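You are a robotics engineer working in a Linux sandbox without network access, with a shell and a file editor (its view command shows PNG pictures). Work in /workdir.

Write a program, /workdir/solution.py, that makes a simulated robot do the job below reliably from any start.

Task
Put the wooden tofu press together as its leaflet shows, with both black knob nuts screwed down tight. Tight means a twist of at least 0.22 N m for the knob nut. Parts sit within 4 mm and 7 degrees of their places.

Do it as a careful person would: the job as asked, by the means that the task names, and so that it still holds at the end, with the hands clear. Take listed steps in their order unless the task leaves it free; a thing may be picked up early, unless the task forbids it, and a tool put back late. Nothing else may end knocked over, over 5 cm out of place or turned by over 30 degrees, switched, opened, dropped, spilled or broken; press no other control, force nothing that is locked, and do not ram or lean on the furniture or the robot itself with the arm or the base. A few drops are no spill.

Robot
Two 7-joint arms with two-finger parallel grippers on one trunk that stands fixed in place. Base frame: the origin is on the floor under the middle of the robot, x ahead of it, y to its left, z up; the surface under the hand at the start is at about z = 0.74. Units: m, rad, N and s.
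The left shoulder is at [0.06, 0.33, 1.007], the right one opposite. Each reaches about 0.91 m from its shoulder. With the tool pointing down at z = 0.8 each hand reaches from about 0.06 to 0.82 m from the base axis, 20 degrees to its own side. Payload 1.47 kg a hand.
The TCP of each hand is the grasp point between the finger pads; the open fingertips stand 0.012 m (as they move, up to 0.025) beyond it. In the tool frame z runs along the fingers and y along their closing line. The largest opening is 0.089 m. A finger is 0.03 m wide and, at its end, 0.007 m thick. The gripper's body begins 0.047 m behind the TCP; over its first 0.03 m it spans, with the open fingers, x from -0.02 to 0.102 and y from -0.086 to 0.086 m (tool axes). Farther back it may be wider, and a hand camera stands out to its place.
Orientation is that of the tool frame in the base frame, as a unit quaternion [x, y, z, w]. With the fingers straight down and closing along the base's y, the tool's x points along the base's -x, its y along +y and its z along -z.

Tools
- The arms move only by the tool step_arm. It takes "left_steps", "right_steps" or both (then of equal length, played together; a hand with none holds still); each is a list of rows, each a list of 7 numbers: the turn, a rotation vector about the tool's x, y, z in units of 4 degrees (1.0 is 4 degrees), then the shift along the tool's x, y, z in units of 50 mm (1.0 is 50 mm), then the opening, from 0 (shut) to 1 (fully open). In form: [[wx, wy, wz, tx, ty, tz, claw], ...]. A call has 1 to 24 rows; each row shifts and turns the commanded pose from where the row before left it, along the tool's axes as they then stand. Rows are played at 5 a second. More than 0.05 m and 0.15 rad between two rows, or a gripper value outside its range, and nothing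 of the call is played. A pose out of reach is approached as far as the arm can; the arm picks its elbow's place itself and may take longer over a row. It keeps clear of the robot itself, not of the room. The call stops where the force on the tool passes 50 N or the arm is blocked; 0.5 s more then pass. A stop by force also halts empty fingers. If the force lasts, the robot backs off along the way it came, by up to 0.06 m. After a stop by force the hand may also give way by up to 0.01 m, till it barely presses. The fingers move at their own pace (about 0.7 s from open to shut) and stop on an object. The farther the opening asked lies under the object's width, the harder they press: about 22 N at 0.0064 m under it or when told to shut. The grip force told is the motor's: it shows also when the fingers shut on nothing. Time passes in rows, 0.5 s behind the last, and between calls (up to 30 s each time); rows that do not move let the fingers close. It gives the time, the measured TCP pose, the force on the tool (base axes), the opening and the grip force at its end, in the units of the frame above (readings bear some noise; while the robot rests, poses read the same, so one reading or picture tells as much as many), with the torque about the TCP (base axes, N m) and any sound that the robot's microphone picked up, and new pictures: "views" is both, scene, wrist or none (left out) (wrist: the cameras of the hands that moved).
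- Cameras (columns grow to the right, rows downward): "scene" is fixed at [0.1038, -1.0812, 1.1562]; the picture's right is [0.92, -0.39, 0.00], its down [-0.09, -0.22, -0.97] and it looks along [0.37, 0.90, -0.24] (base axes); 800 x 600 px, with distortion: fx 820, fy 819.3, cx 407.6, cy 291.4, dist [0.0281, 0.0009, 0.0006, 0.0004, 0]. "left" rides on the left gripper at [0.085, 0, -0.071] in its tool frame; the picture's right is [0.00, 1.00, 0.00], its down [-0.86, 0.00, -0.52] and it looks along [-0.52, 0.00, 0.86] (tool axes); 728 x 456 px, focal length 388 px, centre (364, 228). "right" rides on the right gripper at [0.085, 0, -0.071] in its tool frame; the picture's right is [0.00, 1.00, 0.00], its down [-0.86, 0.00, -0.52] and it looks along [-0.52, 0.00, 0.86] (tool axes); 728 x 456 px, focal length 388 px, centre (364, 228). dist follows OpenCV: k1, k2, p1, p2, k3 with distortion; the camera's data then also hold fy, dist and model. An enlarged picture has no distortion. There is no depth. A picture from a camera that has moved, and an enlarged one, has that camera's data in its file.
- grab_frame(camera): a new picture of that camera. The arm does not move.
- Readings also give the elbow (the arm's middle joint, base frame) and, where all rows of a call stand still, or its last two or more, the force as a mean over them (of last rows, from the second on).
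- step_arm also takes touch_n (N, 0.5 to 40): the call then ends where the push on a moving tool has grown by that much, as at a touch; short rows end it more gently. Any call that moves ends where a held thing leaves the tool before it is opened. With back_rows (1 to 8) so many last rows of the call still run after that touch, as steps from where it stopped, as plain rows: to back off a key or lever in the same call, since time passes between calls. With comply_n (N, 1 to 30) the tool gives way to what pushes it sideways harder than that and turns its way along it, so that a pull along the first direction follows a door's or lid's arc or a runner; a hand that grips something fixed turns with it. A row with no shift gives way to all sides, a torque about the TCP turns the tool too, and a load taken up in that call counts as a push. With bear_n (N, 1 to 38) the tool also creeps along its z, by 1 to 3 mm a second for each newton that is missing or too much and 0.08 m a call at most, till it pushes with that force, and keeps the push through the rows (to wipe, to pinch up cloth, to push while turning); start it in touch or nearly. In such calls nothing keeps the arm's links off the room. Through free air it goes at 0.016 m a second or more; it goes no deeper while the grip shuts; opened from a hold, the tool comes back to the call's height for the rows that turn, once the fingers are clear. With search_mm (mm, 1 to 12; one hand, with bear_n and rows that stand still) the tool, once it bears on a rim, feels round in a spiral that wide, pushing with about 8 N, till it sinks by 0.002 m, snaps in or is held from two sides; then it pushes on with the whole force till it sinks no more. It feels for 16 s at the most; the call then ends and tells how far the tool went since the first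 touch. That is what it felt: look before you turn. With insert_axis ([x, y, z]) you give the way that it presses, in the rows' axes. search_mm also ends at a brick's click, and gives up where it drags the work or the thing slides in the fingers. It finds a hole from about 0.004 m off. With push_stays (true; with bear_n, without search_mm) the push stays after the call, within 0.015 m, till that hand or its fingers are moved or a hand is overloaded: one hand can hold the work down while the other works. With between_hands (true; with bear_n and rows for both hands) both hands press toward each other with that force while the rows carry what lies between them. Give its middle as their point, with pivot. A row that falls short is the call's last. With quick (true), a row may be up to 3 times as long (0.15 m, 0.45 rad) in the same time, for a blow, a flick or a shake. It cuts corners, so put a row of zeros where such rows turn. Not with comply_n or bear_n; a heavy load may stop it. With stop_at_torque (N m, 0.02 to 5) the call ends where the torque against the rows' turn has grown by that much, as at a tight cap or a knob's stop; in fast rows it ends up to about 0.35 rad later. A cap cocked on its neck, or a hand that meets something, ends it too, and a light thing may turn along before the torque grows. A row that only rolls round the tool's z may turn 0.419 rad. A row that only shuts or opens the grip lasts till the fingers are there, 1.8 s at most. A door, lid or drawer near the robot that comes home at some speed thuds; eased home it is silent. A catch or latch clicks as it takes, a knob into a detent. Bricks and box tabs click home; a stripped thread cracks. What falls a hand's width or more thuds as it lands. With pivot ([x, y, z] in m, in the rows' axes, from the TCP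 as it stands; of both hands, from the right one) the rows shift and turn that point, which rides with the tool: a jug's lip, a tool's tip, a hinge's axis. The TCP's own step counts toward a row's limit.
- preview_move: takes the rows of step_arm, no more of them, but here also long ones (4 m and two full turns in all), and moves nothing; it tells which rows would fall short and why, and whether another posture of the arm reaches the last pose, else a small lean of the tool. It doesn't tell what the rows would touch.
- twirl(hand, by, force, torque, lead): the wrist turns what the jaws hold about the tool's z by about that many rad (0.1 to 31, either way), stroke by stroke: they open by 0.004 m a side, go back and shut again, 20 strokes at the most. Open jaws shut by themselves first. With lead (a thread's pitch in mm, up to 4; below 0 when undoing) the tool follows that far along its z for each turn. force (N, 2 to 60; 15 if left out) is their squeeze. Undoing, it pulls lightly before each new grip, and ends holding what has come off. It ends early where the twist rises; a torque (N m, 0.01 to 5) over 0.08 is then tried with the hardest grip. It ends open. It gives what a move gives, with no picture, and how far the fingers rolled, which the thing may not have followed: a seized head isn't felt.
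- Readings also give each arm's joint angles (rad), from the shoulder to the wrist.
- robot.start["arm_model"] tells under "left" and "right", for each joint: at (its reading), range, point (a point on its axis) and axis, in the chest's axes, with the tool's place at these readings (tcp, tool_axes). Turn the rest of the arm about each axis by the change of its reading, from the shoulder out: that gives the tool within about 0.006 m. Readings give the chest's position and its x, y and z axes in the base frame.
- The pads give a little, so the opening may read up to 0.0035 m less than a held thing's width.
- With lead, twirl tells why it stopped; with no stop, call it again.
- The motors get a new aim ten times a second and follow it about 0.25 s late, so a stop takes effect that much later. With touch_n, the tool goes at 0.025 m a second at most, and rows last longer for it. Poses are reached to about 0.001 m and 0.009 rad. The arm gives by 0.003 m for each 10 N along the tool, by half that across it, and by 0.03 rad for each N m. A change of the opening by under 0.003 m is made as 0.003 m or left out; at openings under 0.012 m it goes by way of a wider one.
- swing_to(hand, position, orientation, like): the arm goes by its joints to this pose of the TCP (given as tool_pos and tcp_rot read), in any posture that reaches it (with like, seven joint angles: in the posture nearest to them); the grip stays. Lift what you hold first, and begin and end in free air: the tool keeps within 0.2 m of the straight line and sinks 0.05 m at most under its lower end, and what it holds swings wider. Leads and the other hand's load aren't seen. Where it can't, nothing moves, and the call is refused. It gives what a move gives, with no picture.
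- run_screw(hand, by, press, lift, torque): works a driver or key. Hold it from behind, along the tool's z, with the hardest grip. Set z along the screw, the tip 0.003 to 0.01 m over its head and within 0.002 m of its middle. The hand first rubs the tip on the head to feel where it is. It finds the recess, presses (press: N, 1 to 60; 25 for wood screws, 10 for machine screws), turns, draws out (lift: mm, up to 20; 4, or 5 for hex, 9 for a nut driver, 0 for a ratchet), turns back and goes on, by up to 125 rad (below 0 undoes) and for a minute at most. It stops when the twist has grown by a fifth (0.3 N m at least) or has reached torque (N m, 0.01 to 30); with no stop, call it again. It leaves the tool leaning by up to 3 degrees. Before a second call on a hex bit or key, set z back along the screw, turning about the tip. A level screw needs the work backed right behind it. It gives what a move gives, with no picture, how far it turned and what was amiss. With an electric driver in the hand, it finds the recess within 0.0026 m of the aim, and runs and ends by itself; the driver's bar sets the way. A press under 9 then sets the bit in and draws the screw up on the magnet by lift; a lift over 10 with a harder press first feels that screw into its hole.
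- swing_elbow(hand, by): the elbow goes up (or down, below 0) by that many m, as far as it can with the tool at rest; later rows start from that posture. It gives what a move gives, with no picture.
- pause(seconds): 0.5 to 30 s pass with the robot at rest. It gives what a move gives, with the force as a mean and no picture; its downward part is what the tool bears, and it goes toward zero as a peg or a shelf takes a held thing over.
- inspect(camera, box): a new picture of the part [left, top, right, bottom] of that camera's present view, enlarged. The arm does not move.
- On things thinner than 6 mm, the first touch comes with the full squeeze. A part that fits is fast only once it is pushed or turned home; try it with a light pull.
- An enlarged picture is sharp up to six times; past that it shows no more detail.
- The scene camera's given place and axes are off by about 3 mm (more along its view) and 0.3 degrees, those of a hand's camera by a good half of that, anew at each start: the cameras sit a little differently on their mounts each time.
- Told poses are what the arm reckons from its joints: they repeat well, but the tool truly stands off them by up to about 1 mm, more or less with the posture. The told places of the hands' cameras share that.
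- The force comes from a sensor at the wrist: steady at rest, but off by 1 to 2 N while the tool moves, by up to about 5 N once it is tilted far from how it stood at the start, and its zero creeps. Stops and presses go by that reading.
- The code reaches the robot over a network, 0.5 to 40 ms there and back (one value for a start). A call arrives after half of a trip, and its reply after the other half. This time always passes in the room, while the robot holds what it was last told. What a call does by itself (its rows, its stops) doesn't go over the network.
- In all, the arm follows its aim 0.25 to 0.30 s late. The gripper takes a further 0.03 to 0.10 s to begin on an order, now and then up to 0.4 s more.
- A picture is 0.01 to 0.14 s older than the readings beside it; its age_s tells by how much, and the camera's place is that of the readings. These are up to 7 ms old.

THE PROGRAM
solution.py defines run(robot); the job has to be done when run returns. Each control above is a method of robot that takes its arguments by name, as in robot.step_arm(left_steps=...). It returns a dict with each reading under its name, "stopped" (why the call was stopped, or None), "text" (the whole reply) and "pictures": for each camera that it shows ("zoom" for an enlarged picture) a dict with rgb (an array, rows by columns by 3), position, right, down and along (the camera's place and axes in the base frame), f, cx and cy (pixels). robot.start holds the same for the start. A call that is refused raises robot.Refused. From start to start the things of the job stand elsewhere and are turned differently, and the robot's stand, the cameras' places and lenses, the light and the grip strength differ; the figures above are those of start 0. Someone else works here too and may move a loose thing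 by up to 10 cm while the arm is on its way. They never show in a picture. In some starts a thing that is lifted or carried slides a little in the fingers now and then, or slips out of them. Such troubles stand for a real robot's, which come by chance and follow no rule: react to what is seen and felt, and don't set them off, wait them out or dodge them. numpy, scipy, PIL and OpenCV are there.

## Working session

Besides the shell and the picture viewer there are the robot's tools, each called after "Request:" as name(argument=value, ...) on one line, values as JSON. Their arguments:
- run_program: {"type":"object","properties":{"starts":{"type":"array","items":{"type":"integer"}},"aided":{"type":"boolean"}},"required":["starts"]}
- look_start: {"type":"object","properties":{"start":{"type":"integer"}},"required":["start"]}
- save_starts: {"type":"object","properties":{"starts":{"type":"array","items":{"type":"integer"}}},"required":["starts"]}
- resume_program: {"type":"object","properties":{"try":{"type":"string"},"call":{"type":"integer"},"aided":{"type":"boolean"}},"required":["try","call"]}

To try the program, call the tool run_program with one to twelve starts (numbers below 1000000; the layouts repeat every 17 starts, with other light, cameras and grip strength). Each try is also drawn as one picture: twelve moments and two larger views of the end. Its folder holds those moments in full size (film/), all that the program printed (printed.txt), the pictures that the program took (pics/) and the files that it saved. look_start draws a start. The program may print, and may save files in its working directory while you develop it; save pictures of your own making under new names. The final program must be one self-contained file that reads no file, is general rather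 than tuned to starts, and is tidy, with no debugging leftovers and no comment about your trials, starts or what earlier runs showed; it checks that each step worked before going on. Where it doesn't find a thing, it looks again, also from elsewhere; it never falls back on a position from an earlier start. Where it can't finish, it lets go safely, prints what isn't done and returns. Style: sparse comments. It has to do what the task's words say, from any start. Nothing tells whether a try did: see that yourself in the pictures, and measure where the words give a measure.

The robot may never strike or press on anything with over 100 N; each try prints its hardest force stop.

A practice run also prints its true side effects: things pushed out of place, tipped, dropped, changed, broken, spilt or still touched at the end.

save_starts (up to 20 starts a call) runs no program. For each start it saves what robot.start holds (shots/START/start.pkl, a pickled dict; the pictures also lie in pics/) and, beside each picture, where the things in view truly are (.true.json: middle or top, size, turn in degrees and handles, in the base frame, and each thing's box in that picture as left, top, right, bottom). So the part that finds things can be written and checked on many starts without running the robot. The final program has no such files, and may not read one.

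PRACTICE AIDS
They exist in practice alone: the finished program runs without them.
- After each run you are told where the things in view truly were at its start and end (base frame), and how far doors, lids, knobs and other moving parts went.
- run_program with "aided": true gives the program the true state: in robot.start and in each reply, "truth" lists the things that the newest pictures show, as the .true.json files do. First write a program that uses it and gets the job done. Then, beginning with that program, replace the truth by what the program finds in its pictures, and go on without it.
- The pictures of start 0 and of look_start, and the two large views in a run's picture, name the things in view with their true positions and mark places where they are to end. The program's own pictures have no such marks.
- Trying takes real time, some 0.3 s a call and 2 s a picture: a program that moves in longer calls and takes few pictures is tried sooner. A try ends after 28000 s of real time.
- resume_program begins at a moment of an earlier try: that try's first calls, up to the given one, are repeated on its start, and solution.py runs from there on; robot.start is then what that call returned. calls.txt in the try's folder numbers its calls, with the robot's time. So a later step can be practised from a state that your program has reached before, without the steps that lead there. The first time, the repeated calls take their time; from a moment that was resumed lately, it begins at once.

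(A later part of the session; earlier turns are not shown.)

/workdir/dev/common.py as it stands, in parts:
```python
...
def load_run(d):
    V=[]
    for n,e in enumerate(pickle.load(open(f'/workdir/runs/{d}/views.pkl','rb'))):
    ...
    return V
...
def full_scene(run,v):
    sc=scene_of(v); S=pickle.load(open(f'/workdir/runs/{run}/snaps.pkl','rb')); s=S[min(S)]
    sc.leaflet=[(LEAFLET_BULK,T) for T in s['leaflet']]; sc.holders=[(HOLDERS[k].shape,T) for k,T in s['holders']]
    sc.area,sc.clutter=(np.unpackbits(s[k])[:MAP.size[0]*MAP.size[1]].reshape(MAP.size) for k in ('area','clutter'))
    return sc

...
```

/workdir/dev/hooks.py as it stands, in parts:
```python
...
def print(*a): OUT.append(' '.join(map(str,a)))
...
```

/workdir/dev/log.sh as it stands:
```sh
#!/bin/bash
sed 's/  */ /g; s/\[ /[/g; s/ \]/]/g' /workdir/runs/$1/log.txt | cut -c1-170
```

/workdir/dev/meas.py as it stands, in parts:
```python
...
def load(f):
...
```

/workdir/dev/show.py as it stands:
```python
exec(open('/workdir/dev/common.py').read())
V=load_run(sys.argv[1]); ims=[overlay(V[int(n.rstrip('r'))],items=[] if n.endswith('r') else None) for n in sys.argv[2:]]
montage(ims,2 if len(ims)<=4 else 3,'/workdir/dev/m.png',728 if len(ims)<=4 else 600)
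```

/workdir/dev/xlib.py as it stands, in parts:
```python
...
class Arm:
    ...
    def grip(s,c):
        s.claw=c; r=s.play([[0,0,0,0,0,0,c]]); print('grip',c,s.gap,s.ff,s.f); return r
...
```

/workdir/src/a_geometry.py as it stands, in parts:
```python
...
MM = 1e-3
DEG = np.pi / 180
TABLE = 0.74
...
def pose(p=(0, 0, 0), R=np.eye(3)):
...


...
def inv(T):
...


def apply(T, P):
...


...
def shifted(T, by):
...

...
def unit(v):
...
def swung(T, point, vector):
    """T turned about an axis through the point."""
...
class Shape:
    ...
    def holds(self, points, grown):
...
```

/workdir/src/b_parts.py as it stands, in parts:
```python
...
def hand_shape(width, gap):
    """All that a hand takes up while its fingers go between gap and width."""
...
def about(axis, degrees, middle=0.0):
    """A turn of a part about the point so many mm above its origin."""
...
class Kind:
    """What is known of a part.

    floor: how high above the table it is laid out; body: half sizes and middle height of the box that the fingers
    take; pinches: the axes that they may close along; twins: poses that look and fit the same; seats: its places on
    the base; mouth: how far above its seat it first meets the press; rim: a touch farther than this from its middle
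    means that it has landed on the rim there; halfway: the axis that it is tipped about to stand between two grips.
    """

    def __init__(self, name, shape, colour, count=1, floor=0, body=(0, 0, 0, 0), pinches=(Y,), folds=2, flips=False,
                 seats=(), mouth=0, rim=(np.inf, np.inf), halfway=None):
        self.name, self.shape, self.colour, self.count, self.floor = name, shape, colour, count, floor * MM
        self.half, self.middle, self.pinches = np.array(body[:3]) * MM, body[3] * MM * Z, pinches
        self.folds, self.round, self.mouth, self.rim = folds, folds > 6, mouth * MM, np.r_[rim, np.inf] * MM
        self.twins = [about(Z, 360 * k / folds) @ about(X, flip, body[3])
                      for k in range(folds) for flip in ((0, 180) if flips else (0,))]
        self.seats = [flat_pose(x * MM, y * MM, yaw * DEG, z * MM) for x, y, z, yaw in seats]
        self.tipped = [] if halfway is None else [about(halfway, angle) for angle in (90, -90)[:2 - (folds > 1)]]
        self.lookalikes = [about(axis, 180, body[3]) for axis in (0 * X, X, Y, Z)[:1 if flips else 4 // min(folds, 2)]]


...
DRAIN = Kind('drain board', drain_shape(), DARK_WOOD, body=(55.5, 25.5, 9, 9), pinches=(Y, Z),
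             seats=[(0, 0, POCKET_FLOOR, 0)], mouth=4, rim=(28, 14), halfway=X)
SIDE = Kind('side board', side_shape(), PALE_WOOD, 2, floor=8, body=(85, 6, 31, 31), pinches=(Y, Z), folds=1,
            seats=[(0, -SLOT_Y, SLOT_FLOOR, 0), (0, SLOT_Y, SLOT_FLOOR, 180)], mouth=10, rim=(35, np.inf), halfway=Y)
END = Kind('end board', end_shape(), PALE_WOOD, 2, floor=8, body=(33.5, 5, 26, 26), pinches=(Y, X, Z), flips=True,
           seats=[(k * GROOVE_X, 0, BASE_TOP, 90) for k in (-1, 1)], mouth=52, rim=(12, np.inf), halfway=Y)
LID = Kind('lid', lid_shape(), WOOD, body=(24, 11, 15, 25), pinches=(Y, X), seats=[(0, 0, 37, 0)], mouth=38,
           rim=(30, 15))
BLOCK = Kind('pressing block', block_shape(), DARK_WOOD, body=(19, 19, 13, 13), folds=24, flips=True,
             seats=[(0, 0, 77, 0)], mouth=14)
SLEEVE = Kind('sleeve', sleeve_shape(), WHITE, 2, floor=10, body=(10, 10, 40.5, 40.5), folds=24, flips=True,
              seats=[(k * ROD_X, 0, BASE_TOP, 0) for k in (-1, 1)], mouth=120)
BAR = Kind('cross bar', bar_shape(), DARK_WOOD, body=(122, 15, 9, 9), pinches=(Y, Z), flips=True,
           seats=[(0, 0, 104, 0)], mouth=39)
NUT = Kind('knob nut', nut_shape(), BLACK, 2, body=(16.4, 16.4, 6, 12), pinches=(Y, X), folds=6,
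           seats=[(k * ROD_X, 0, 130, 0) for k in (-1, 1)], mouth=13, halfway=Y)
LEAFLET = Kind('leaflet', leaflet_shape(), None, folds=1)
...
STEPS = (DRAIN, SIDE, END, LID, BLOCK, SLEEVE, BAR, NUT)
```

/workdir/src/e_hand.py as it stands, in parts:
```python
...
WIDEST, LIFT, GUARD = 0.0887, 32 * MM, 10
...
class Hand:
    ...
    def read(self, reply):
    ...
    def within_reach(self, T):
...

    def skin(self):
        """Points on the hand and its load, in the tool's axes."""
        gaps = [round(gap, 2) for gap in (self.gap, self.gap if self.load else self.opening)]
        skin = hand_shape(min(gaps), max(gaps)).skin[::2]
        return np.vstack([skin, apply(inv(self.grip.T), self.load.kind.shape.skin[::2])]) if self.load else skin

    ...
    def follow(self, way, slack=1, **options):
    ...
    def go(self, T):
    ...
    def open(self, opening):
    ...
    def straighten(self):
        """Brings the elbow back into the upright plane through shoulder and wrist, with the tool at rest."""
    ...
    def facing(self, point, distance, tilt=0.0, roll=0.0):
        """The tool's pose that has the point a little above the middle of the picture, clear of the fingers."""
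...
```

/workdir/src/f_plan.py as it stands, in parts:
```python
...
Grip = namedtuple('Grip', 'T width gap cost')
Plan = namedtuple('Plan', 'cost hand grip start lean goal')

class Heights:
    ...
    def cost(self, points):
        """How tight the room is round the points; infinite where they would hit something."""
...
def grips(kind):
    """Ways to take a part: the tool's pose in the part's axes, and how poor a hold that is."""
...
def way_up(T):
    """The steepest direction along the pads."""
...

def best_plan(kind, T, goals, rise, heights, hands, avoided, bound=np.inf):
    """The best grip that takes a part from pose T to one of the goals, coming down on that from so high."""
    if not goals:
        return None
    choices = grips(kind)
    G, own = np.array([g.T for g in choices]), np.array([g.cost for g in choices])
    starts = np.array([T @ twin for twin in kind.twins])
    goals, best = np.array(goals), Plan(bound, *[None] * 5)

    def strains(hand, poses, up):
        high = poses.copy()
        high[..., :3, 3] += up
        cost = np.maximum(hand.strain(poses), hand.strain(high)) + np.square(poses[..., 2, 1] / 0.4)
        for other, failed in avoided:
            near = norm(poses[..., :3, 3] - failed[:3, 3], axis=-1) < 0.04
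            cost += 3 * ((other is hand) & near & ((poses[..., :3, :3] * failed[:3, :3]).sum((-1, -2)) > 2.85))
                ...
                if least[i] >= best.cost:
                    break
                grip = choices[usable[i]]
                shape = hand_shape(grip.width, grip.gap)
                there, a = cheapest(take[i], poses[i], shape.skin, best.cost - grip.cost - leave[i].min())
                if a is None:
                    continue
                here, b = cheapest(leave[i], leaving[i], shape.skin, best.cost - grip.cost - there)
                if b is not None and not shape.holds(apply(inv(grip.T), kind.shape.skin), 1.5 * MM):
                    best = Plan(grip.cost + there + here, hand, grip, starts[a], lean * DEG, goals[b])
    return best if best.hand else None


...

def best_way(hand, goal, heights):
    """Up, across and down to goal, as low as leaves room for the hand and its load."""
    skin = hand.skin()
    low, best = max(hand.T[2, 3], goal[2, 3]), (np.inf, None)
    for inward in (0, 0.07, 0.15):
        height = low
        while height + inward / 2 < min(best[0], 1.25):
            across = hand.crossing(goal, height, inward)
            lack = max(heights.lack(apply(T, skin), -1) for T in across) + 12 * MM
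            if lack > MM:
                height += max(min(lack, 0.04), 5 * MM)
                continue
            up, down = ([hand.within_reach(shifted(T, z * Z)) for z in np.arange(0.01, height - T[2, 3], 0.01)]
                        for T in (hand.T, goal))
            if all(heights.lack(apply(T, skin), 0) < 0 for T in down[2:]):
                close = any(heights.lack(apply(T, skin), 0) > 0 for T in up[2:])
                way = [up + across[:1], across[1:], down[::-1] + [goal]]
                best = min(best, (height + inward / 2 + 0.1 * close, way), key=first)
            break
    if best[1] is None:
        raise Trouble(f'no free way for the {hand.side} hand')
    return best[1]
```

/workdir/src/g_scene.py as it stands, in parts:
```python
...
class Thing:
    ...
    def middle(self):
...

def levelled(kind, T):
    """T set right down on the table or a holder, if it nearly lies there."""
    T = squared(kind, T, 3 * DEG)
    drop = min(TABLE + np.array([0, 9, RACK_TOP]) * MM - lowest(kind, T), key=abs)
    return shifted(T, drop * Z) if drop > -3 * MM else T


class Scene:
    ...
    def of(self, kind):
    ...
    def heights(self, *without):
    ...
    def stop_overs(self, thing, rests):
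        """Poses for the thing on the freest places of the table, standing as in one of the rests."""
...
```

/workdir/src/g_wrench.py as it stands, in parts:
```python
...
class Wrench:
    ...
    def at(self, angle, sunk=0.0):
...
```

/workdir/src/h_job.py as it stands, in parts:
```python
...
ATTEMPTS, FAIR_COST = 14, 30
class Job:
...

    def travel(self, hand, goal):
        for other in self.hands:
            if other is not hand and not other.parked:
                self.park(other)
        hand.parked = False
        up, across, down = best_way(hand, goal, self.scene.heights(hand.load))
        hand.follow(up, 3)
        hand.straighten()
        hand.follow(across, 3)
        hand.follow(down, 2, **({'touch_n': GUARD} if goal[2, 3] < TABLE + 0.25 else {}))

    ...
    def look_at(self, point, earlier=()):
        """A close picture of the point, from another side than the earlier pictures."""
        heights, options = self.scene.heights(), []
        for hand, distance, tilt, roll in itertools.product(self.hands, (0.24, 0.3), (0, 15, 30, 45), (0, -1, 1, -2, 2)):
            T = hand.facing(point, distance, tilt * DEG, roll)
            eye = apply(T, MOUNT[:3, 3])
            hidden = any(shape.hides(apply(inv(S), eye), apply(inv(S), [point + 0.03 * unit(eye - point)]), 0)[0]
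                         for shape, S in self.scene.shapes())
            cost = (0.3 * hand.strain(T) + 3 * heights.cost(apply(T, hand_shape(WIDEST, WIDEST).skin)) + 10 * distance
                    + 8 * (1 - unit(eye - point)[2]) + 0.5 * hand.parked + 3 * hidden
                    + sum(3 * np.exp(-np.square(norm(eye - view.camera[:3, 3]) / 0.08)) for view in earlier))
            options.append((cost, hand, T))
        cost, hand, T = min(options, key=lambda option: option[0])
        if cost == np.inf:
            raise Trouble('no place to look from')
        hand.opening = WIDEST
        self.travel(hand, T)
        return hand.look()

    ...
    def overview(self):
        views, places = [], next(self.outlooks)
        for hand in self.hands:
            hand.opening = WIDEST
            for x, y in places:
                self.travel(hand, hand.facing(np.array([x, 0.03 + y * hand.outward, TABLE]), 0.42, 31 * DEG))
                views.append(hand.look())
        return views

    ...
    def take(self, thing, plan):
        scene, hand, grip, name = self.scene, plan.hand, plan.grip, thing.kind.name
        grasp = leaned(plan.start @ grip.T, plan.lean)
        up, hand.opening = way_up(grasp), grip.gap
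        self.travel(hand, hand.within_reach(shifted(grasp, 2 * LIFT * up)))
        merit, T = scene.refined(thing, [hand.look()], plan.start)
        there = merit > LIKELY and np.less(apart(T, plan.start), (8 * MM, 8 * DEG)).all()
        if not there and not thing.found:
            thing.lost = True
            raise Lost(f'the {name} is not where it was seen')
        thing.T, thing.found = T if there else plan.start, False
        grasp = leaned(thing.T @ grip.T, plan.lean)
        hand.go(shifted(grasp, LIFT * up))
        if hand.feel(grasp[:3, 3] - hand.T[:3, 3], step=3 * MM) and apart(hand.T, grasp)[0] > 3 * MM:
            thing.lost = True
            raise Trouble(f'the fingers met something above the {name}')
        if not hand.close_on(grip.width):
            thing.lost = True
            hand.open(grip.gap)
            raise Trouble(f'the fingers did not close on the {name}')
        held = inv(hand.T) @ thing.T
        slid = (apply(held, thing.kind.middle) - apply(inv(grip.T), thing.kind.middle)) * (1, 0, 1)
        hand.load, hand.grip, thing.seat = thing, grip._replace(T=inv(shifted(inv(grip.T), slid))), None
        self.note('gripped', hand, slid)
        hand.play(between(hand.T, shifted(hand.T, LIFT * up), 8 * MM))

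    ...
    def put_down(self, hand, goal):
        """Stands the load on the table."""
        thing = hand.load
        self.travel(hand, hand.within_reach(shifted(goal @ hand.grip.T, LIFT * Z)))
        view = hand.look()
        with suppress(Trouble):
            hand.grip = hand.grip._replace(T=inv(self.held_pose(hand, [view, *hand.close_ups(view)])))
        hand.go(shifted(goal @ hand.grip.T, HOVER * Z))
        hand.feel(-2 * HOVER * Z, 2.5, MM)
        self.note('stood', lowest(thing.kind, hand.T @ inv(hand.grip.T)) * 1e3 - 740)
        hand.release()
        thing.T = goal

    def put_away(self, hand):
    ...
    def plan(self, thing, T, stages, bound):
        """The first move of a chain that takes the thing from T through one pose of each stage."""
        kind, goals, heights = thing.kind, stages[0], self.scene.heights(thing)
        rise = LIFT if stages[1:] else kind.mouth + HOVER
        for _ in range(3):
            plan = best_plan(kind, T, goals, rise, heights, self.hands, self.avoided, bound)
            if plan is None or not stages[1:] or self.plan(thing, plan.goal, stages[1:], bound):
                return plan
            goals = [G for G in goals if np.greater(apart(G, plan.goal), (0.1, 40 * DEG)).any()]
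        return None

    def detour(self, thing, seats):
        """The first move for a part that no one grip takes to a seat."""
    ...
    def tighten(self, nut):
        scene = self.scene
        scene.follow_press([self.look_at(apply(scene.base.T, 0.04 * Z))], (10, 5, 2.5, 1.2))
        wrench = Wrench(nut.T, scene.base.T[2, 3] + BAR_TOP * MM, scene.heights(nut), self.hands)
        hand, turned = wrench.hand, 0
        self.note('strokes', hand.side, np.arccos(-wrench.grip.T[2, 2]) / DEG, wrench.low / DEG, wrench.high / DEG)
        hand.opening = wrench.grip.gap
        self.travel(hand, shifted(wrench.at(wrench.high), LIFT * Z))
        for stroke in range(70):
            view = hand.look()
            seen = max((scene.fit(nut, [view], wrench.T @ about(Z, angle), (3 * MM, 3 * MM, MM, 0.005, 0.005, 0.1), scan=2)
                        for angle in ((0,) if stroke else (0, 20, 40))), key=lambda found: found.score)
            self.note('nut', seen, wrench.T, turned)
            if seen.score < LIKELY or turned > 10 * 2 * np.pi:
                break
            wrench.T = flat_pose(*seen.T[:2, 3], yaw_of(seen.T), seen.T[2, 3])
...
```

View /workdir/dev/m.png

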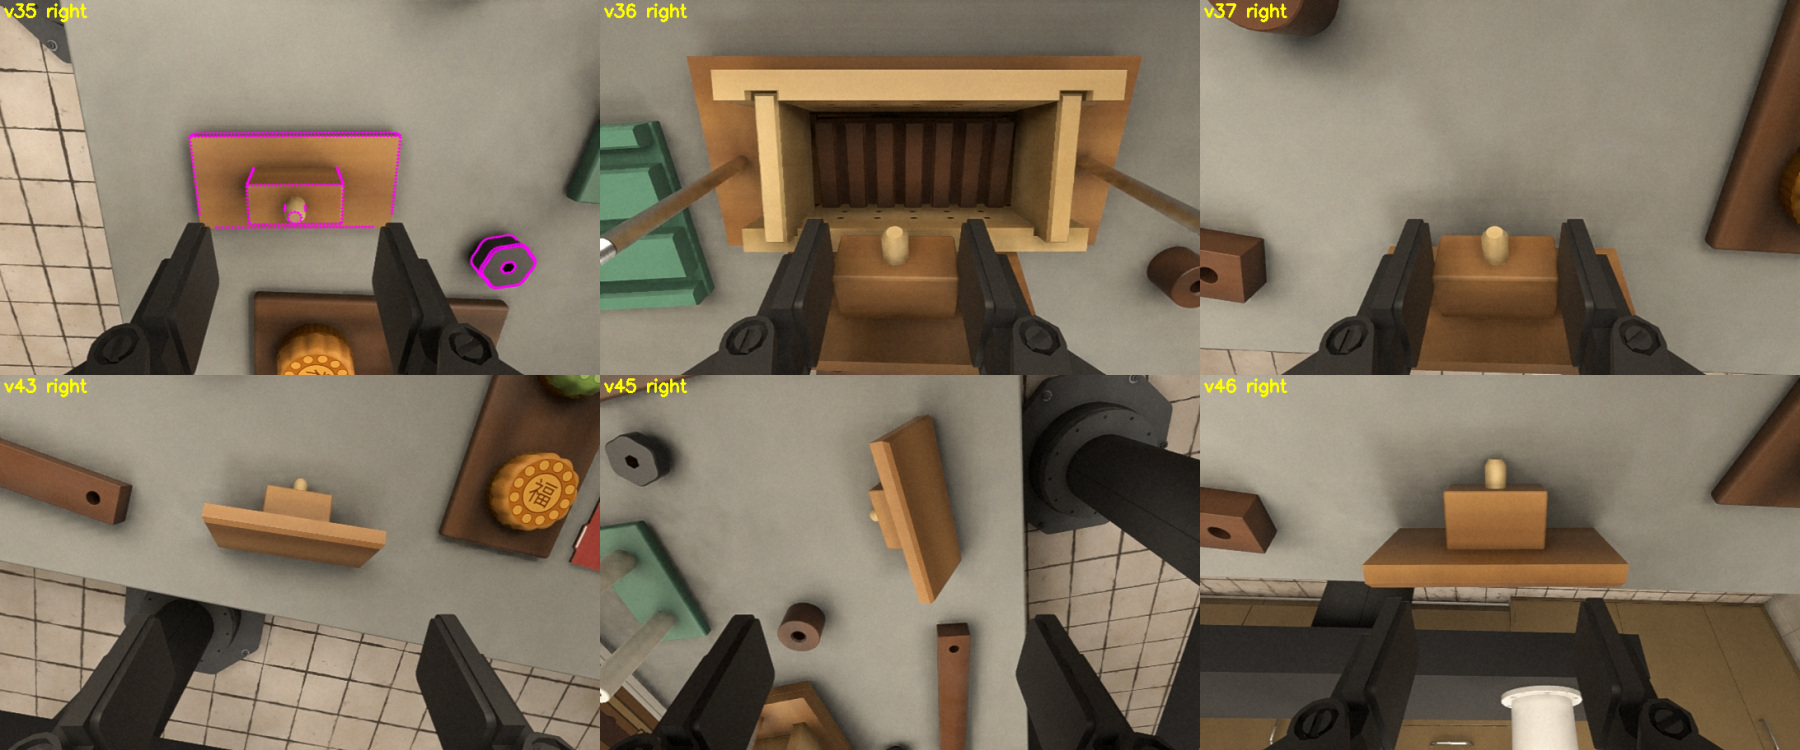

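```bash
cd /workdir; ls runs/032_start4 runs/032_start4/film | head -40; sed -n 236,262p runs/032_start4/calls.txt | cut -c1-220
```

```text
runs/032_start4:
calls.txt
film
film.png
log.txt
pics
printed.txt
snaps.pkl
solution.py
views.pkl

runs/032_start4/film:
00_0s.png
01_49s.png
02_100s.png
03_180s.png
04_285s.png
05_453s.png
06_631s.png
07_830s.png
08_1031s.png
09_1275s.png
10_1569s.png
11_1872s.png
236 387.5 s step_arm
237 388.5 s pause
238 388.5 s grab_frame
239 391.2 s step_arm
240 395.4 s step_arm
241 396.1 s step_arm
242 397.1 s step_arm
243 398.0 s swing_elbow
244 399.6 s swing_to
245 404.7 s step_arm
246 415.3 s step_arm
247 416.4 s pause
248 416.4 s grab_frame
249 418.4 s step_arm
250 421.1 s step_arm
251 422.1 s step_arm
252 423.4 s step_arm
253 424.4 s step_arm
254 429.0 s step_arm
255 429.8 s step_arm
256 430.8 s pause
257 430.9 s grab_frame
258 430.9 s inspect
259 430.9 s inspect
260 433.9 s step_arm
261 434.8 s step_arm
262 438.5 s step_arm
```

```bash
cd /workdir; for d in runs/*/; do f=$d/log.txt; [ -f $f ] || f=$d/printed.txt; n=$(grep -i -c 'slipped\|askew' $f); [ "$n" != 0 ] && echo $d $(grep -i 'slipped\|askew' $f | cut -c1-60 | tr '\n' ';'); done; echo; cat runs/*/log.txt | grep '^ *v[0-9]* ' | sed 's/.*\[//; s/\].*//' | awk '{m=($1*$1+$2*$2+$3*$3); if (m>6 || $4*$4>9) print}' | head -40; cat runs/*/log.txt | grep -c '^PLAN'
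```

```text
runs/025_start0/ Trouble: the pressing block slipped out of the fingers;
runs/025_start5/ Trouble: the end board slipped out of the fingers;
runs/025_start8/ Trouble: the lid slipped out of the fingers;
runs/030_start9/ Trouble: the side board slipped out of the fingers b 0.78 0.;
runs/031_start12/ Trouble: the drain board slipped out of the fingers b 0.86 0;Trouble: the end board slipped out of the fingers b 0.81 0.8;
runs/032_start3/ Trouble: the end board slipped out of the fingers b 0.81 0.8;
runs/032_start4/ Trouble: the lid sits askew in the fingers;

-0.8  0.  -4.   1.4
-0.6  0.  -4.   1.2
-1.1  0.  -4.4  1.7
-0.3  0.  -3.3  0.9
-1.8 -0.1 -4.8  2.3
 0.8 -0.1 -3.4 -0.6
 1.1 -0.  -2.8 -0.9
 1.6  0.1 -2.2 -1.4
 0.7  0.2 -3.3 -0.4
 0.6  0.2 -3.6 -0.3
 0.9 -0.2 -3.3 -3.2
 0.9 -0.2 -3.3 -3.2
-0.8  0.2 -2.6  0.6
-1.   0.  -2.8  0.7
 1.2 -0.2 -2.7  0.4
-0.1 -0.1 -4.1  1.9
-0.9 -0.1 -2.8  1.8
-0.9 -0.1 -2.8  1.8
-1.2  0.1 -5.4  2.4
-1.2  0.1 -5.3  2.4
-1.1 -0.  -4.9  4.2
-1.1 -0.  -4.9  4.3
-1.1 -0.1 -4.8  4.2
-1.1 -0.1 -4.9  4.2
-0.8 -0.1 -4.8  1.7
-1.3  0.3 -5.3  2.2
-1.  -0.1 -3.7  2.6
-1.  -0.1 -3.6  3. 
-0.9 -0.1 -4.6  3.9
-1.  -0.1 -4.6  4. 
-1.  -0.2 -4.6  4. 
-1.  -0.2 -4.6  4. 
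-0.9 -0.  -0.8  4.6
-0.9 -0.  -0.8  4.5
-1.3 -0.  -0.7  6.1
-1.3 -0.  -0.7  6. 
-1.3 -0.  -0.7  6. 
-1.3 -0.  -0.7  6. 
-1.3 -0.  -0.7  6. 
-1.3 -0.  -0.7  6.1
150
```

```bash
cd /workdir; python3 dev/show.py 032_start3 20 28 40 52 67 69r
```

```text
(no output)
```

View /workdir/dev/m.png

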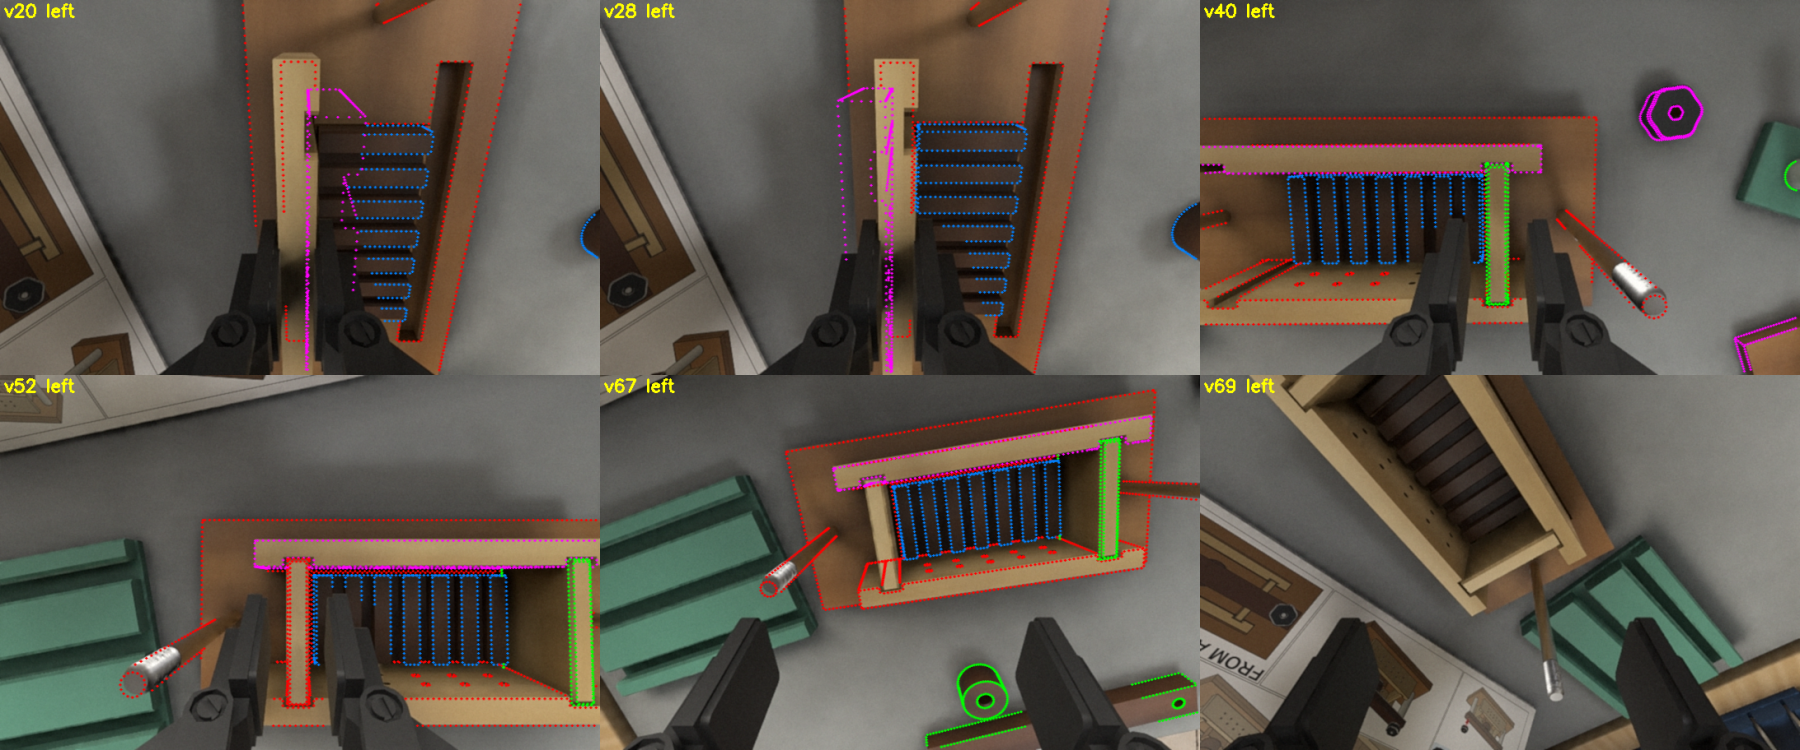

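```bash
cd /workdir; dev/log.sh 032_start3 | sed -n '/@117/,/@257/p' | cut -c1-140; python3 dev/show.py 032_start3 17r 19r 22r 25r 30r 31r
```

```text
@117
PLAN side board [600.59 366.02 779.] 0 left cost 0.7 tilt 10 lean 0 tip [-14. 0. 38.]
 refined v16 side board 0.98 [-0.53 0.13 0.34] gap 0.012 F27.4
 v17 0.93 0.96 0.91 3 [0.6 0.4 -4.1 0.8] b 0.94 0.9 290 m 14
 v18 0.92 0.97 0.93 3 [0.7 0.5 -3.9 0.8] b 0.92 0.89 244 m 0.67 mouth 10.1!
 landed 9.7 [-0.7, -0.4, 3.2] [75.8, 17.0, -0.0] -0.4
 retry [-0.1, -1.0, 0.0]
 v19 0.90 0.94 0.93 3 [0.7 0.4 -3.6 0.8] b 0.91 0.92 268 m 15
 v20 0.89 0.95 0.93 3 [0.6 0.4 -3.8 0.8] b 0.9 0.9 244 m 0.3 mouth 10.1!
 landed 9.6 [-1.1, 1.0, 3.5] [-69.8, 15.0, -1.5] 0.6
 retry [0.2, 0.4, -0.0]
 v21 0.91 0.91 0.90 3 [-0.9 0.6 -8.4 2.8] b 0.93 0.87 291 m 14
 v22 0.92 0.94 0.91 3 [1.9 0.4 -6.1 0.3] b 0.88 0.85 269 m 3 b 0.9 0.88 256 m 0.83 mouth 14.6!
 landed 14.5 [-0.9, 0.2, 3.6] [58.3, 0.1, -0.0] -0.0
 retry [0.0, -0.8, 0.0]
 v24 0.81 0.91 0.87 3 [2. 0.5 -5.8 0.3] b 0.91 0.89 272 m 15
 v25 0.81 0.86 0.81 3 [-0.8 0.6 -8.5 2.7] b 0.94 0.9 247 m 2.7 b 0.93 0.88 269 m 0.88 mouth 6.5 down 4.2
 retry [-0.8, -0.9, 0.0]
 v27 0.93 0.93 0.93 3 [1.4 0.1 -8.7 -0.3] b 0.95 0.9 290 m 15
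 v28 0.95 0.95 0.93 3 [1.3 0.1 -8.6 -0.2] b 0.94 0.89 248 m 0.42 mouth 10.1!
 landed 9.9 [0.4, 0.8, 3.4] [-73.7, 1.2, -1.5] 0.6
 retry [-0.5, 0.2, 0.0]
 v29 0.94 0.95 0.94 3 [1.4 0. -8.4 -0.2] b 0.93 0.92 271 m 13
 v30 0.95 0.97 0.96 3 [1.8 0.2 -8. -0.6] b 0.94 0.88 249 m 1 mouth 5.7 down 1.9 b 0.95 0.9 352
 IN v31 0.98 n141 [-0.5 -0.2 1.6] [-0.4 0.1 -0.]
@225
PLAN side board [648.5 369.52 779.] 1 left cost 0.7 tilt 10 lean 0 tip [14. 0. 38.]
 refined v32 side board 0.98 [0.06 0.49 0.57] gap 0.012 F27.5
 v33 0.94 0.95 0.94 3 [1.2 0.2 -2.3 -1.6] b 0.9 0.88 128 m 14
 v34 0.96 0.93 0.96 3 [1.6 0.1 -2.6 -1.9] b 0.9 0.87 106 m 1.3 mouth 6.6 down 2.1 b 0.92 0.9 205
 IN v35 0.98 n142 [0.5 -0.3 1.] [-0.2 -0.6 0.1]
@257
```

View /workdir/dev/m.png

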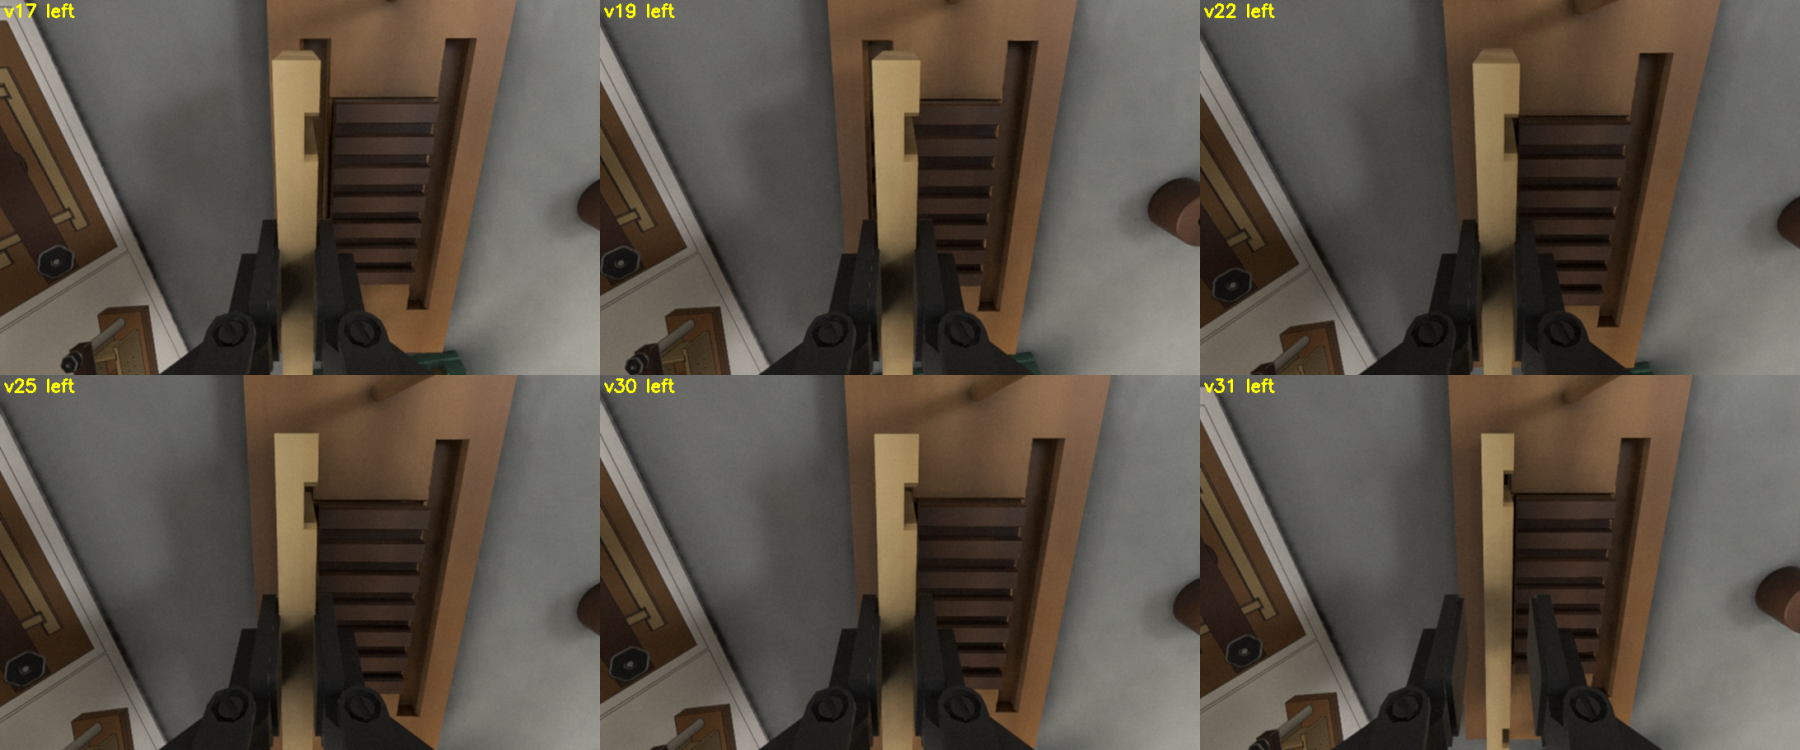

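```bash
cd /workdir; dev/log.sh 032_start3 | sed -n '/@348/,/spots/p' | cut -c1-170; for k in 'drain' 'side' 'end' 'lid' 'pressing' 'sleeve' 'cross' 'knob'; do echo -n "$k: "; for r in runs/02[3-9]_* runs/03*; do [ -f $r/log.txt ] && awk -v k="$k" '/^PLAN/{if(on)printf "%d ",n; on=($2==k); n=0} /retry/{n++} END{if(on)printf "%d ",n}' $r/log.txt; done; echo; done; python3 dev/show.py 032_start3 53 54
```

```text
@348
PLAN end board [548.38 413.92 775.] 1 left cost 5.5 tilt 35 lean 0 tip [-6. 0. 39.]
 refined v49 end board 0.94 [-1.23 -0.45 0.29] gap 0.0099 F27.9
 v50 0.88 0.90 0.89 3 [-1.2 -0.1 -1.2 2.2] b 0.93 0.88 430 m 13
 v51 0.89 0.87 0.88 3 [-1.3 -0.1 -1.2 2.2] b 0.94 0.84 339 m 0.3 mouth 48.8 down 1.6 b 0.94 0.79 278
 IN v52 0.91 n163 [-0.2 -0.6 4.9] [0.8 0.1 -0.1] b 0.61 0.58 955
Trouble: the end board does not sit in its place b 0.57 0.55 1185 b 0.83 0.66 708
 refined v61 knob nut 0.82 [0.25 -0.35 0.58]
 doubt knob nut 0.8 h 0.86 h 0.76
 spots end board (0.4, 548.0, 410.0, 760.0) (0.4, 614.0, 178.0, 760.0)
drain: 0 0 0 0 0 0 0 0 0 0 0 0 0 0 
side: 0 0 0 0 0 3 0 2 1 1 0 0 0 0 0 0 0 0 0 0 0 0 0 0 5 0 0 0 
end: 0 0 0 0 0 0 0 0 0 0 0 0 0 0 0 0 0 0 0 0 0 0 0 
lid: 0 0 0 0 0 0 0 0 0 0 0 0 0 0 0 0 0 0 0 0 0 0 0 
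pressing: 0 0 0 7 0 0 0 
sleeve: 0 0 0 0 0 0 0 0 0 0 0 0 
cross: 1 1 0 
knob: 0 0 0 0 0 0 
```

View /workdir/dev/m.png

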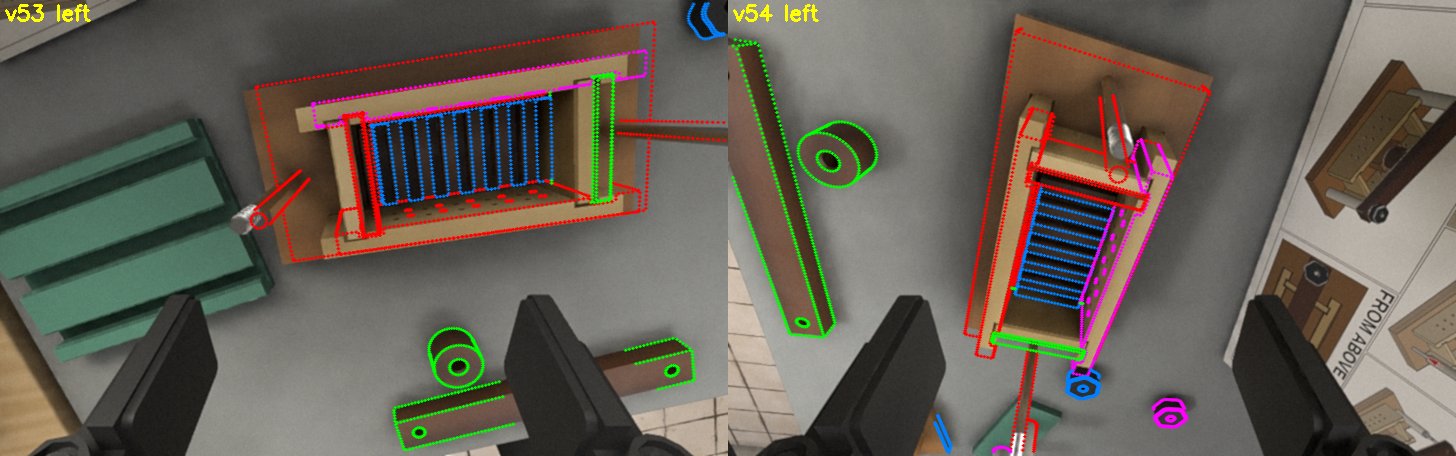

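```bash
cd /workdir; cat dev/plan0.py; ls shots | tr '\n' ' '; grep -l 'retry' runs/*/log.txt | while read f; do awk -v f=$f '/^PLAN/{if(on&&n>2)print f,n; on=($2=="pressing"); n=0} /retry/{n++} END{if(on&&n>2)print f,n}' $f; done
```

```text
exec(open('/workdir/dev/common.py').read())
sys.path.insert(0,'/workdir/dev'); from truth import truth
key={'tofu press base':BASE,'ribbed drain board':DRAIN,'grooved side board':SIDE,'end board':END,'pressing lid':LID,'round pressing block':BLOCK,'stop sleeve':SLEEVE,'cross bar':BAR,'knob nut':NUT}
class R: pass
t0=time.time()
for k in STEPS: print(k.name,len(grips(k)),end='; ')
print(time.time()-t0, len(hand_shape(0.012,0.024).skin))
for s in map(int,sys.argv[1:]):
    r=R(); r.start=pickle.load(open(f'/workdir/shots/{s}/start.pkl','rb')); hands=[Hand(r,h) for h in('left','right')]
    W=[[key[t['name']],flat_pose(*t['centre'][:2],t['yaw']*DEG+(np.pi if key[t['name']] is SIDE else np.pi/6 if key[t['name']] is NUT else 0),t['foot_top_z'][0]),None] for t in truth(s) if t['name'] in key]
    B=[w for w in W if w[0] is BASE][0][1]
    far=apply(B,BASE.shape.skin)[:,0].max(); leaf=flat_pose(far+.03,B[1,3]+.03,-np.pi/2)
    out=[]; t0=time.time()
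    for kind in STEPS:
        free=list(range(kind.count))
        for w in [w for w in W if w[0] is kind]:
            H=Heights([(v[0].shape,v[1]) for v in W if v is not w]+[(LEAFLET_BULK,leaf)],np.zeros(MAP.size))
            tw=[about(Z,a) for a in range(0,360,15)] if kind is NUT else kind.twins
            goals=[B@kind.seats[i]@t for i in free for t in tw]
            p=best_plan(kind,w[1],goals,kind.mouth+HOVER,H,hands,[],30)
            if p is None: out.append(f'{kind.name[:5]}:NONE'); i=free[0]; w[1]=B@kind.seats[i]
            else:
                i=min(free,key=lambda i:norm(apply(B@kind.seats[i],kind.middle)-apply(p.goal,kind.middle))); w[1]=p.goal
                Tt=p.start@p.grip.T
                out.append(f"{kind.name[:5]}:{p.hand.side[0]}{p.cost:.0f}/t{np.arccos(-Tt[2,2])/DEG:.0f}"+(f'L{p.lean/DEG:.0f}' if p.lean else ''))
            free.remove(i)
    print(s,' '.join(out),f'{time.time()-t0:.0f}s')
0 1 10 11 12 13 14 15 16 2 3 4 5 6 7 8 9 runs/025_start2/log.txt 7
```

```bash
cd /workdir; cp -r src old/src_v2; python3 - <<'E'
import re
def sub(f,a,b,n=1):
    s=open(f).read(); assert s.count(a)>=1,(f,a); assert n!=1 or s.count(a)==1,(f,a,s.count(a)); open(f,'w').write(s.replace(a,b))
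J='src/h_job.py'; H='src/e_hand.py'; P='src/f_plan.py'; S='src/g_scene.py'; B='src/b_parts.py'
# opening only once the hand is up
sub(H,'''    def skin(self):
        """Points on the hand and its load, in the tool's axes."""
        gaps = [round(gap, 2) for gap in (self.gap, self.gap if self.load else self.opening)]''','''    def skin(self, opening=None):
        """Points on the hand and its load, in the tool's axes, while the fingers go to that opening."""
        gaps = [round(gap, 2) for gap in (self.gap, opening or self.gap)]''')
sub(P,'''def best_way(hand, goal, heights):
    """Up, across and down to goal, as low as leaves room for the hand and its load."""
    skin = hand.skin()''','''def best_way(hand, goal, opening, heights):
    """Up, across and down to goal, as low as leaves room for the hand and its load."""
    skin = hand.skin(opening)''')
sub(J,'''    def travel(self, hand, goal):''','''    def travel(self, hand, goal, opening=None):''')
sub(J,'''        up, across, down = best_way(hand, goal, self.scene.heights(hand.load))
        hand.follow(up, 3)
        hand.straighten()
''','''        up, across, down = best_way(hand, goal, opening, self.scene.heights(hand.load))
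        hand.follow(up, 3)
        hand.straighten()
        hand.opening = opening or hand.opening
''')
sub(J,'''        hand.opening = WIDEST
        self.travel(hand, T)
''','''        self.travel(hand, T, WIDEST)
''')
sub(J,'''            hand.opening = WIDEST
            for x, y in places:
                self.travel(hand, hand.facing(np.array([x, 0.03 + y * hand.outward, TABLE]), 0.42, 31 * DEG))''','''            for x, y in places:
                self.travel(hand, hand.facing(np.array([x, 0.03 + y * hand.outward, TABLE]), 0.42, 31 * DEG), WIDEST)''')
sub(J,'''        up, hand.opening = way_up(grasp), grip.gap
        self.travel(hand, hand.within_reach(shifted(grasp, 2 * LIFT * up)))''','''        self.travel(hand, hand.within_reach(shifted(grasp, 2 * LIFT * plan.way)), grip.gap)''')
sub(J,'''        hand.go(shifted(grasp, LIFT * up))''','''        hand.go(shifted(grasp, LIFT * plan.way))''')
sub(J,'''shifted(hand.T, LIFT * up), 8 * MM))''','''shifted(hand.T, LIFT * way_up(grasp)), 8 * MM))''')
sub(J,'''        hand.opening = wrench.grip.gap
        self.travel(hand, shifted(wrench.at(wrench.high), LIFT * Z))''','''        self.travel(hand, shifted(wrench.at(wrench.high), LIFT * Z), wrench.grip.gap)''')
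# way in
sub(P,"Plan = namedtuple('Plan', 'cost hand grip start lean goal')","Plan = namedtuple('Plan', 'cost hand grip start lean way goal')")
sub(P,"Plan(bound, *[None] * 5)","Plan(bound, *[None] * 6)")
sub(P,'''def best_plan(''','''def way_in(kind, grip, T, heights):
    """A direction from which the open hand gets to pose T without meeting the part, or None."""
    shape, skin = hand_shape(grip.width, grip.gap), apply(inv(grip.T), kind.shape.skin)
    for way in (way_up(T), -T[:3, 2]):
        backs = np.outer(np.arange(0, 2 * LIFT, 5 * MM), way)
        if not any(shape.holds(skin - back @ T[:3, :3], 1.5 * MM) for back in backs):
            if heights.cost(apply(T, shape.skin) + backs[::2, None]).max() < np.inf:
                return way
    return None


def best_plan(''')
sub(P,'''                if b is not None and not shape.holds(apply(inv(grip.T), kind.shape.skin), 1.5 * MM):
                    best = Plan(grip.cost + there + here, hand, grip, starts[a], lean * DEG, goals[b])''','''                way = None if b is None else way_in(kind, grip, poses[i, a], heights)
                if way is not None:
                    best = Plan(grip.cost + there + here, hand, grip, starts[a], lean * DEG, way, goals[b])''')
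# halfway poses
sub(B,'''    means that it has landed on the rim there; halfway: the axis that it is tipped about to stand between two grips.
''','''    means that it has landed on the rim there; tipped: turns in which it is let go between two grips, either to stand
    on end or to fall upright.
''')
sub(B,"rim=(np.inf, np.inf), halfway=None):","rim=(np.inf, np.inf), tipped=()):")
sub(B,"        self.tipped = [] if halfway is None else [about(halfway, angle) for angle in (90, -90)[:2 - (folds > 1)]]\n",
"        self.tipped = [about(axis, angle) for axis, angle in tipped]\n")
sub(B,"rim=(28, 14), halfway=X)","rim=(28, 14), tipped=[(Y, 90), (X, 55)])")
sub(B,"mouth=10, rim=(35, np.inf), halfway=Y)","mouth=10, rim=(35, np.inf),\n            tipped=[(Y, 90), (Y, -90)])")
sub(B,"rim=(12, np.inf), halfway=Y)","rim=(12, np.inf), tipped=[(Y, 90)])")
sub(B,"           rim=(30, 15))","           rim=(30, 15), tipped=[(X, 25), (X, 40)])")
sub(B,"           seats=[(0, 0, 104, 0)], mouth=39)","           seats=[(0, 0, 104, 0)], mouth=39, tipped=[(Y, 90), (X, 45)])")
sub(B,"mouth=13, halfway=Y)","mouth=13, tipped=[(Y, 90), (Y, 25)])")
sub(S,'''def levelled(''','''def fallen(kind, T):
    """Where a part that is let go at T comes to rest: one that leans falls upright over its lowest edge."""
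    if not 0.4 < T[2, 2] < 0.99:
        return T
    skin = apply(T, kind.shape.skin)
    return swung(T, skin[skin[:, 2].argmin()], unit(np.cross(T[:3, 2], Z)) * np.arccos(T[2, 2]))


def levelled(''')
sub(J,"        thing.T = goal\n","        thing.T = fallen(thing.kind, goal)\n")
sub(J,"self.plan(thing, plan.goal, stages[1:], bound)","self.plan(thing, fallen(kind, plan.goal), stages[1:], bound)")
E
cat > dev/chain.py <<'E'
exec(open('/workdir/dev/common.py').read())
# usage: chain.py RUN START kinds
run,start=sys.argv[1:3]; V=load_run(run); S=pickle.load(open(f'/workdir/runs/{run}/snaps.pkl','rb')); s=S[min(S)]
class R: pass
r=R(); r.start=pickle.load(open(f'/workdir/shots/{int(start)%17}/start.pkl','rb'))
LID_SIDE=about(X,121)
POSES={DRAIN:dict(down=about(X,180),edge=about(X,90),end=about(Y,90)),SIDE:dict(flat=about(X,90),flat2=about(X,-90),down=about(X,180),end=about(Y,90)),END:dict(flat=about(X,90),end=about(Y,90)),LID:dict(side=LID_SIDE),BLOCK:dict(lying=about(Y,90)),SLEEVE:dict(lying=about(Y,90)),BAR:dict(side=about(X,90)),NUT:dict(down=about(X,180),side=about(Y,90),slant=about(Y,55))}
rng=np.random.default_rng(1)
for kind in STEPS:
  if sys.argv[3:] and not any(k in kind.name for k in sys.argv[3:]): continue
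  for name,rest in POSES[kind].items():
    out=[]
    for rep in range(2):
        job=Job(r); sc=job.scene=full_scene(run,[v for v in V if len(v.things)==13][0]); sc.bare=sc.area
        for k in STEPS[:STEPS.index(kind)]:
            for i,t in enumerate(sc.of(k)): t.T=sc.base.T@k.seats[i]; t.seat=i
        thing=sc.of(kind)[0]; thing.T=pose((0,0,-1)); c=sc.stop_overs(thing,[rest]); thing.T=c[rng.integers(len(c))]
        twins=[about(Z,a) for a in range(0,360,15)] if kind is NUT else kind.twins
        seats=[sc.base.T@st@t for st in kind.seats for t in twins]; t0=time.time(); line=f'{(thing.middle[:2]*1e3).round()}'
        try:
            for step in range(5):
                p=job.plan(thing,thing.T,[seats],FAIR_COST); done=p is not None
                p=p or job.detour(thing,seats)
                A,Bt=p.start@p.grip.T,p.goal@p.grip.T
                line+=f' >{p.hand.side[0]} c{p.cost:.0f} t{np.arccos(-A[2,2])/DEG:.0f}/{np.arccos(-Bt[2,2])/DEG:.0f} s{np.arcsin(A[2,1])/DEG:.0f}/{np.arcsin(Bt[2,1])/DEG:.0f} w{p.grip.width*1e3:.0f} up{p.goal[2,:3].round(1).tolist()}'.replace(', ',',').replace('.0','').replace('-0,','0,')
                thing.T=fallen(kind,p.goal)
                if done: line+=' OK'; break
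        except Trouble as t: line+=' NONE'
        print(kind.name[:5],name,line,f'{time.time()-t0:.0f}s',flush=True)
E
timeout 560 python3 dev/chain.py 032_start4 4
```

```text
drain down [ 502. -168.] >l c8 t35/55 s0/0 w51 up[-1,0,0] >r c14 t35/55 s0/0 w51 up[0,0,1] >l c3 t5/5 s0/0 w51 up[0,0,1] OK 5s
drain down [ 502. -168.] >r c8 t35/55 s0/0 w51 up[-1,0,0] >l c7 t50/40 s0/0 w51 up[0,0,1] >l c3 t0/0 s0/0 w51 up[0,0,1] OK 8s
drain edge [548.   4.] >l c4 t0/35 s0/35 w18 up[0,0.8,0.6] >l c3 t0/0 s-0/0 w51 up[0,0,1] OK 1s
drain edge [718. 298.] >l c4 t0/35 s-0/-35 w18 up[0,0.8,0.6] >l c3 t0/0 s0/0 w51 up[0,0,1] OK 1s
drain end [544. -66.] >l c7 t50/40 s0/0 w51 up[0,0,1] >l c3 t0/0 s0/0 w51 up[0,0,1] OK 3s
drain end [ 502. -168.] >r c7 t50/40 s0/0 w51 up[0,0,1] >l c3 t0/0 s0/0 w51 up[0,0,1] OK 3sTraceback (most recent call last):
  File "/workdir/dev/chain.py", line 17, in <module>
    thing=sc.of(kind)[0]; thing.T=pose((0,0,-1)); c=sc.stop_overs(thing,[rest]); thing.T=c[rng.integers(len(c))]
                                                                                           ~~~~~~~~~~~~^^^^^^^^
  File "numpy/random/_generator.pyx", line 677, in numpy.random._generator.Generator.integers
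  File "numpy/random/_bounded_integers.pyx", line 1334, in numpy.random._bounded_integers._rand_int64
ValueError: high <= 0
```

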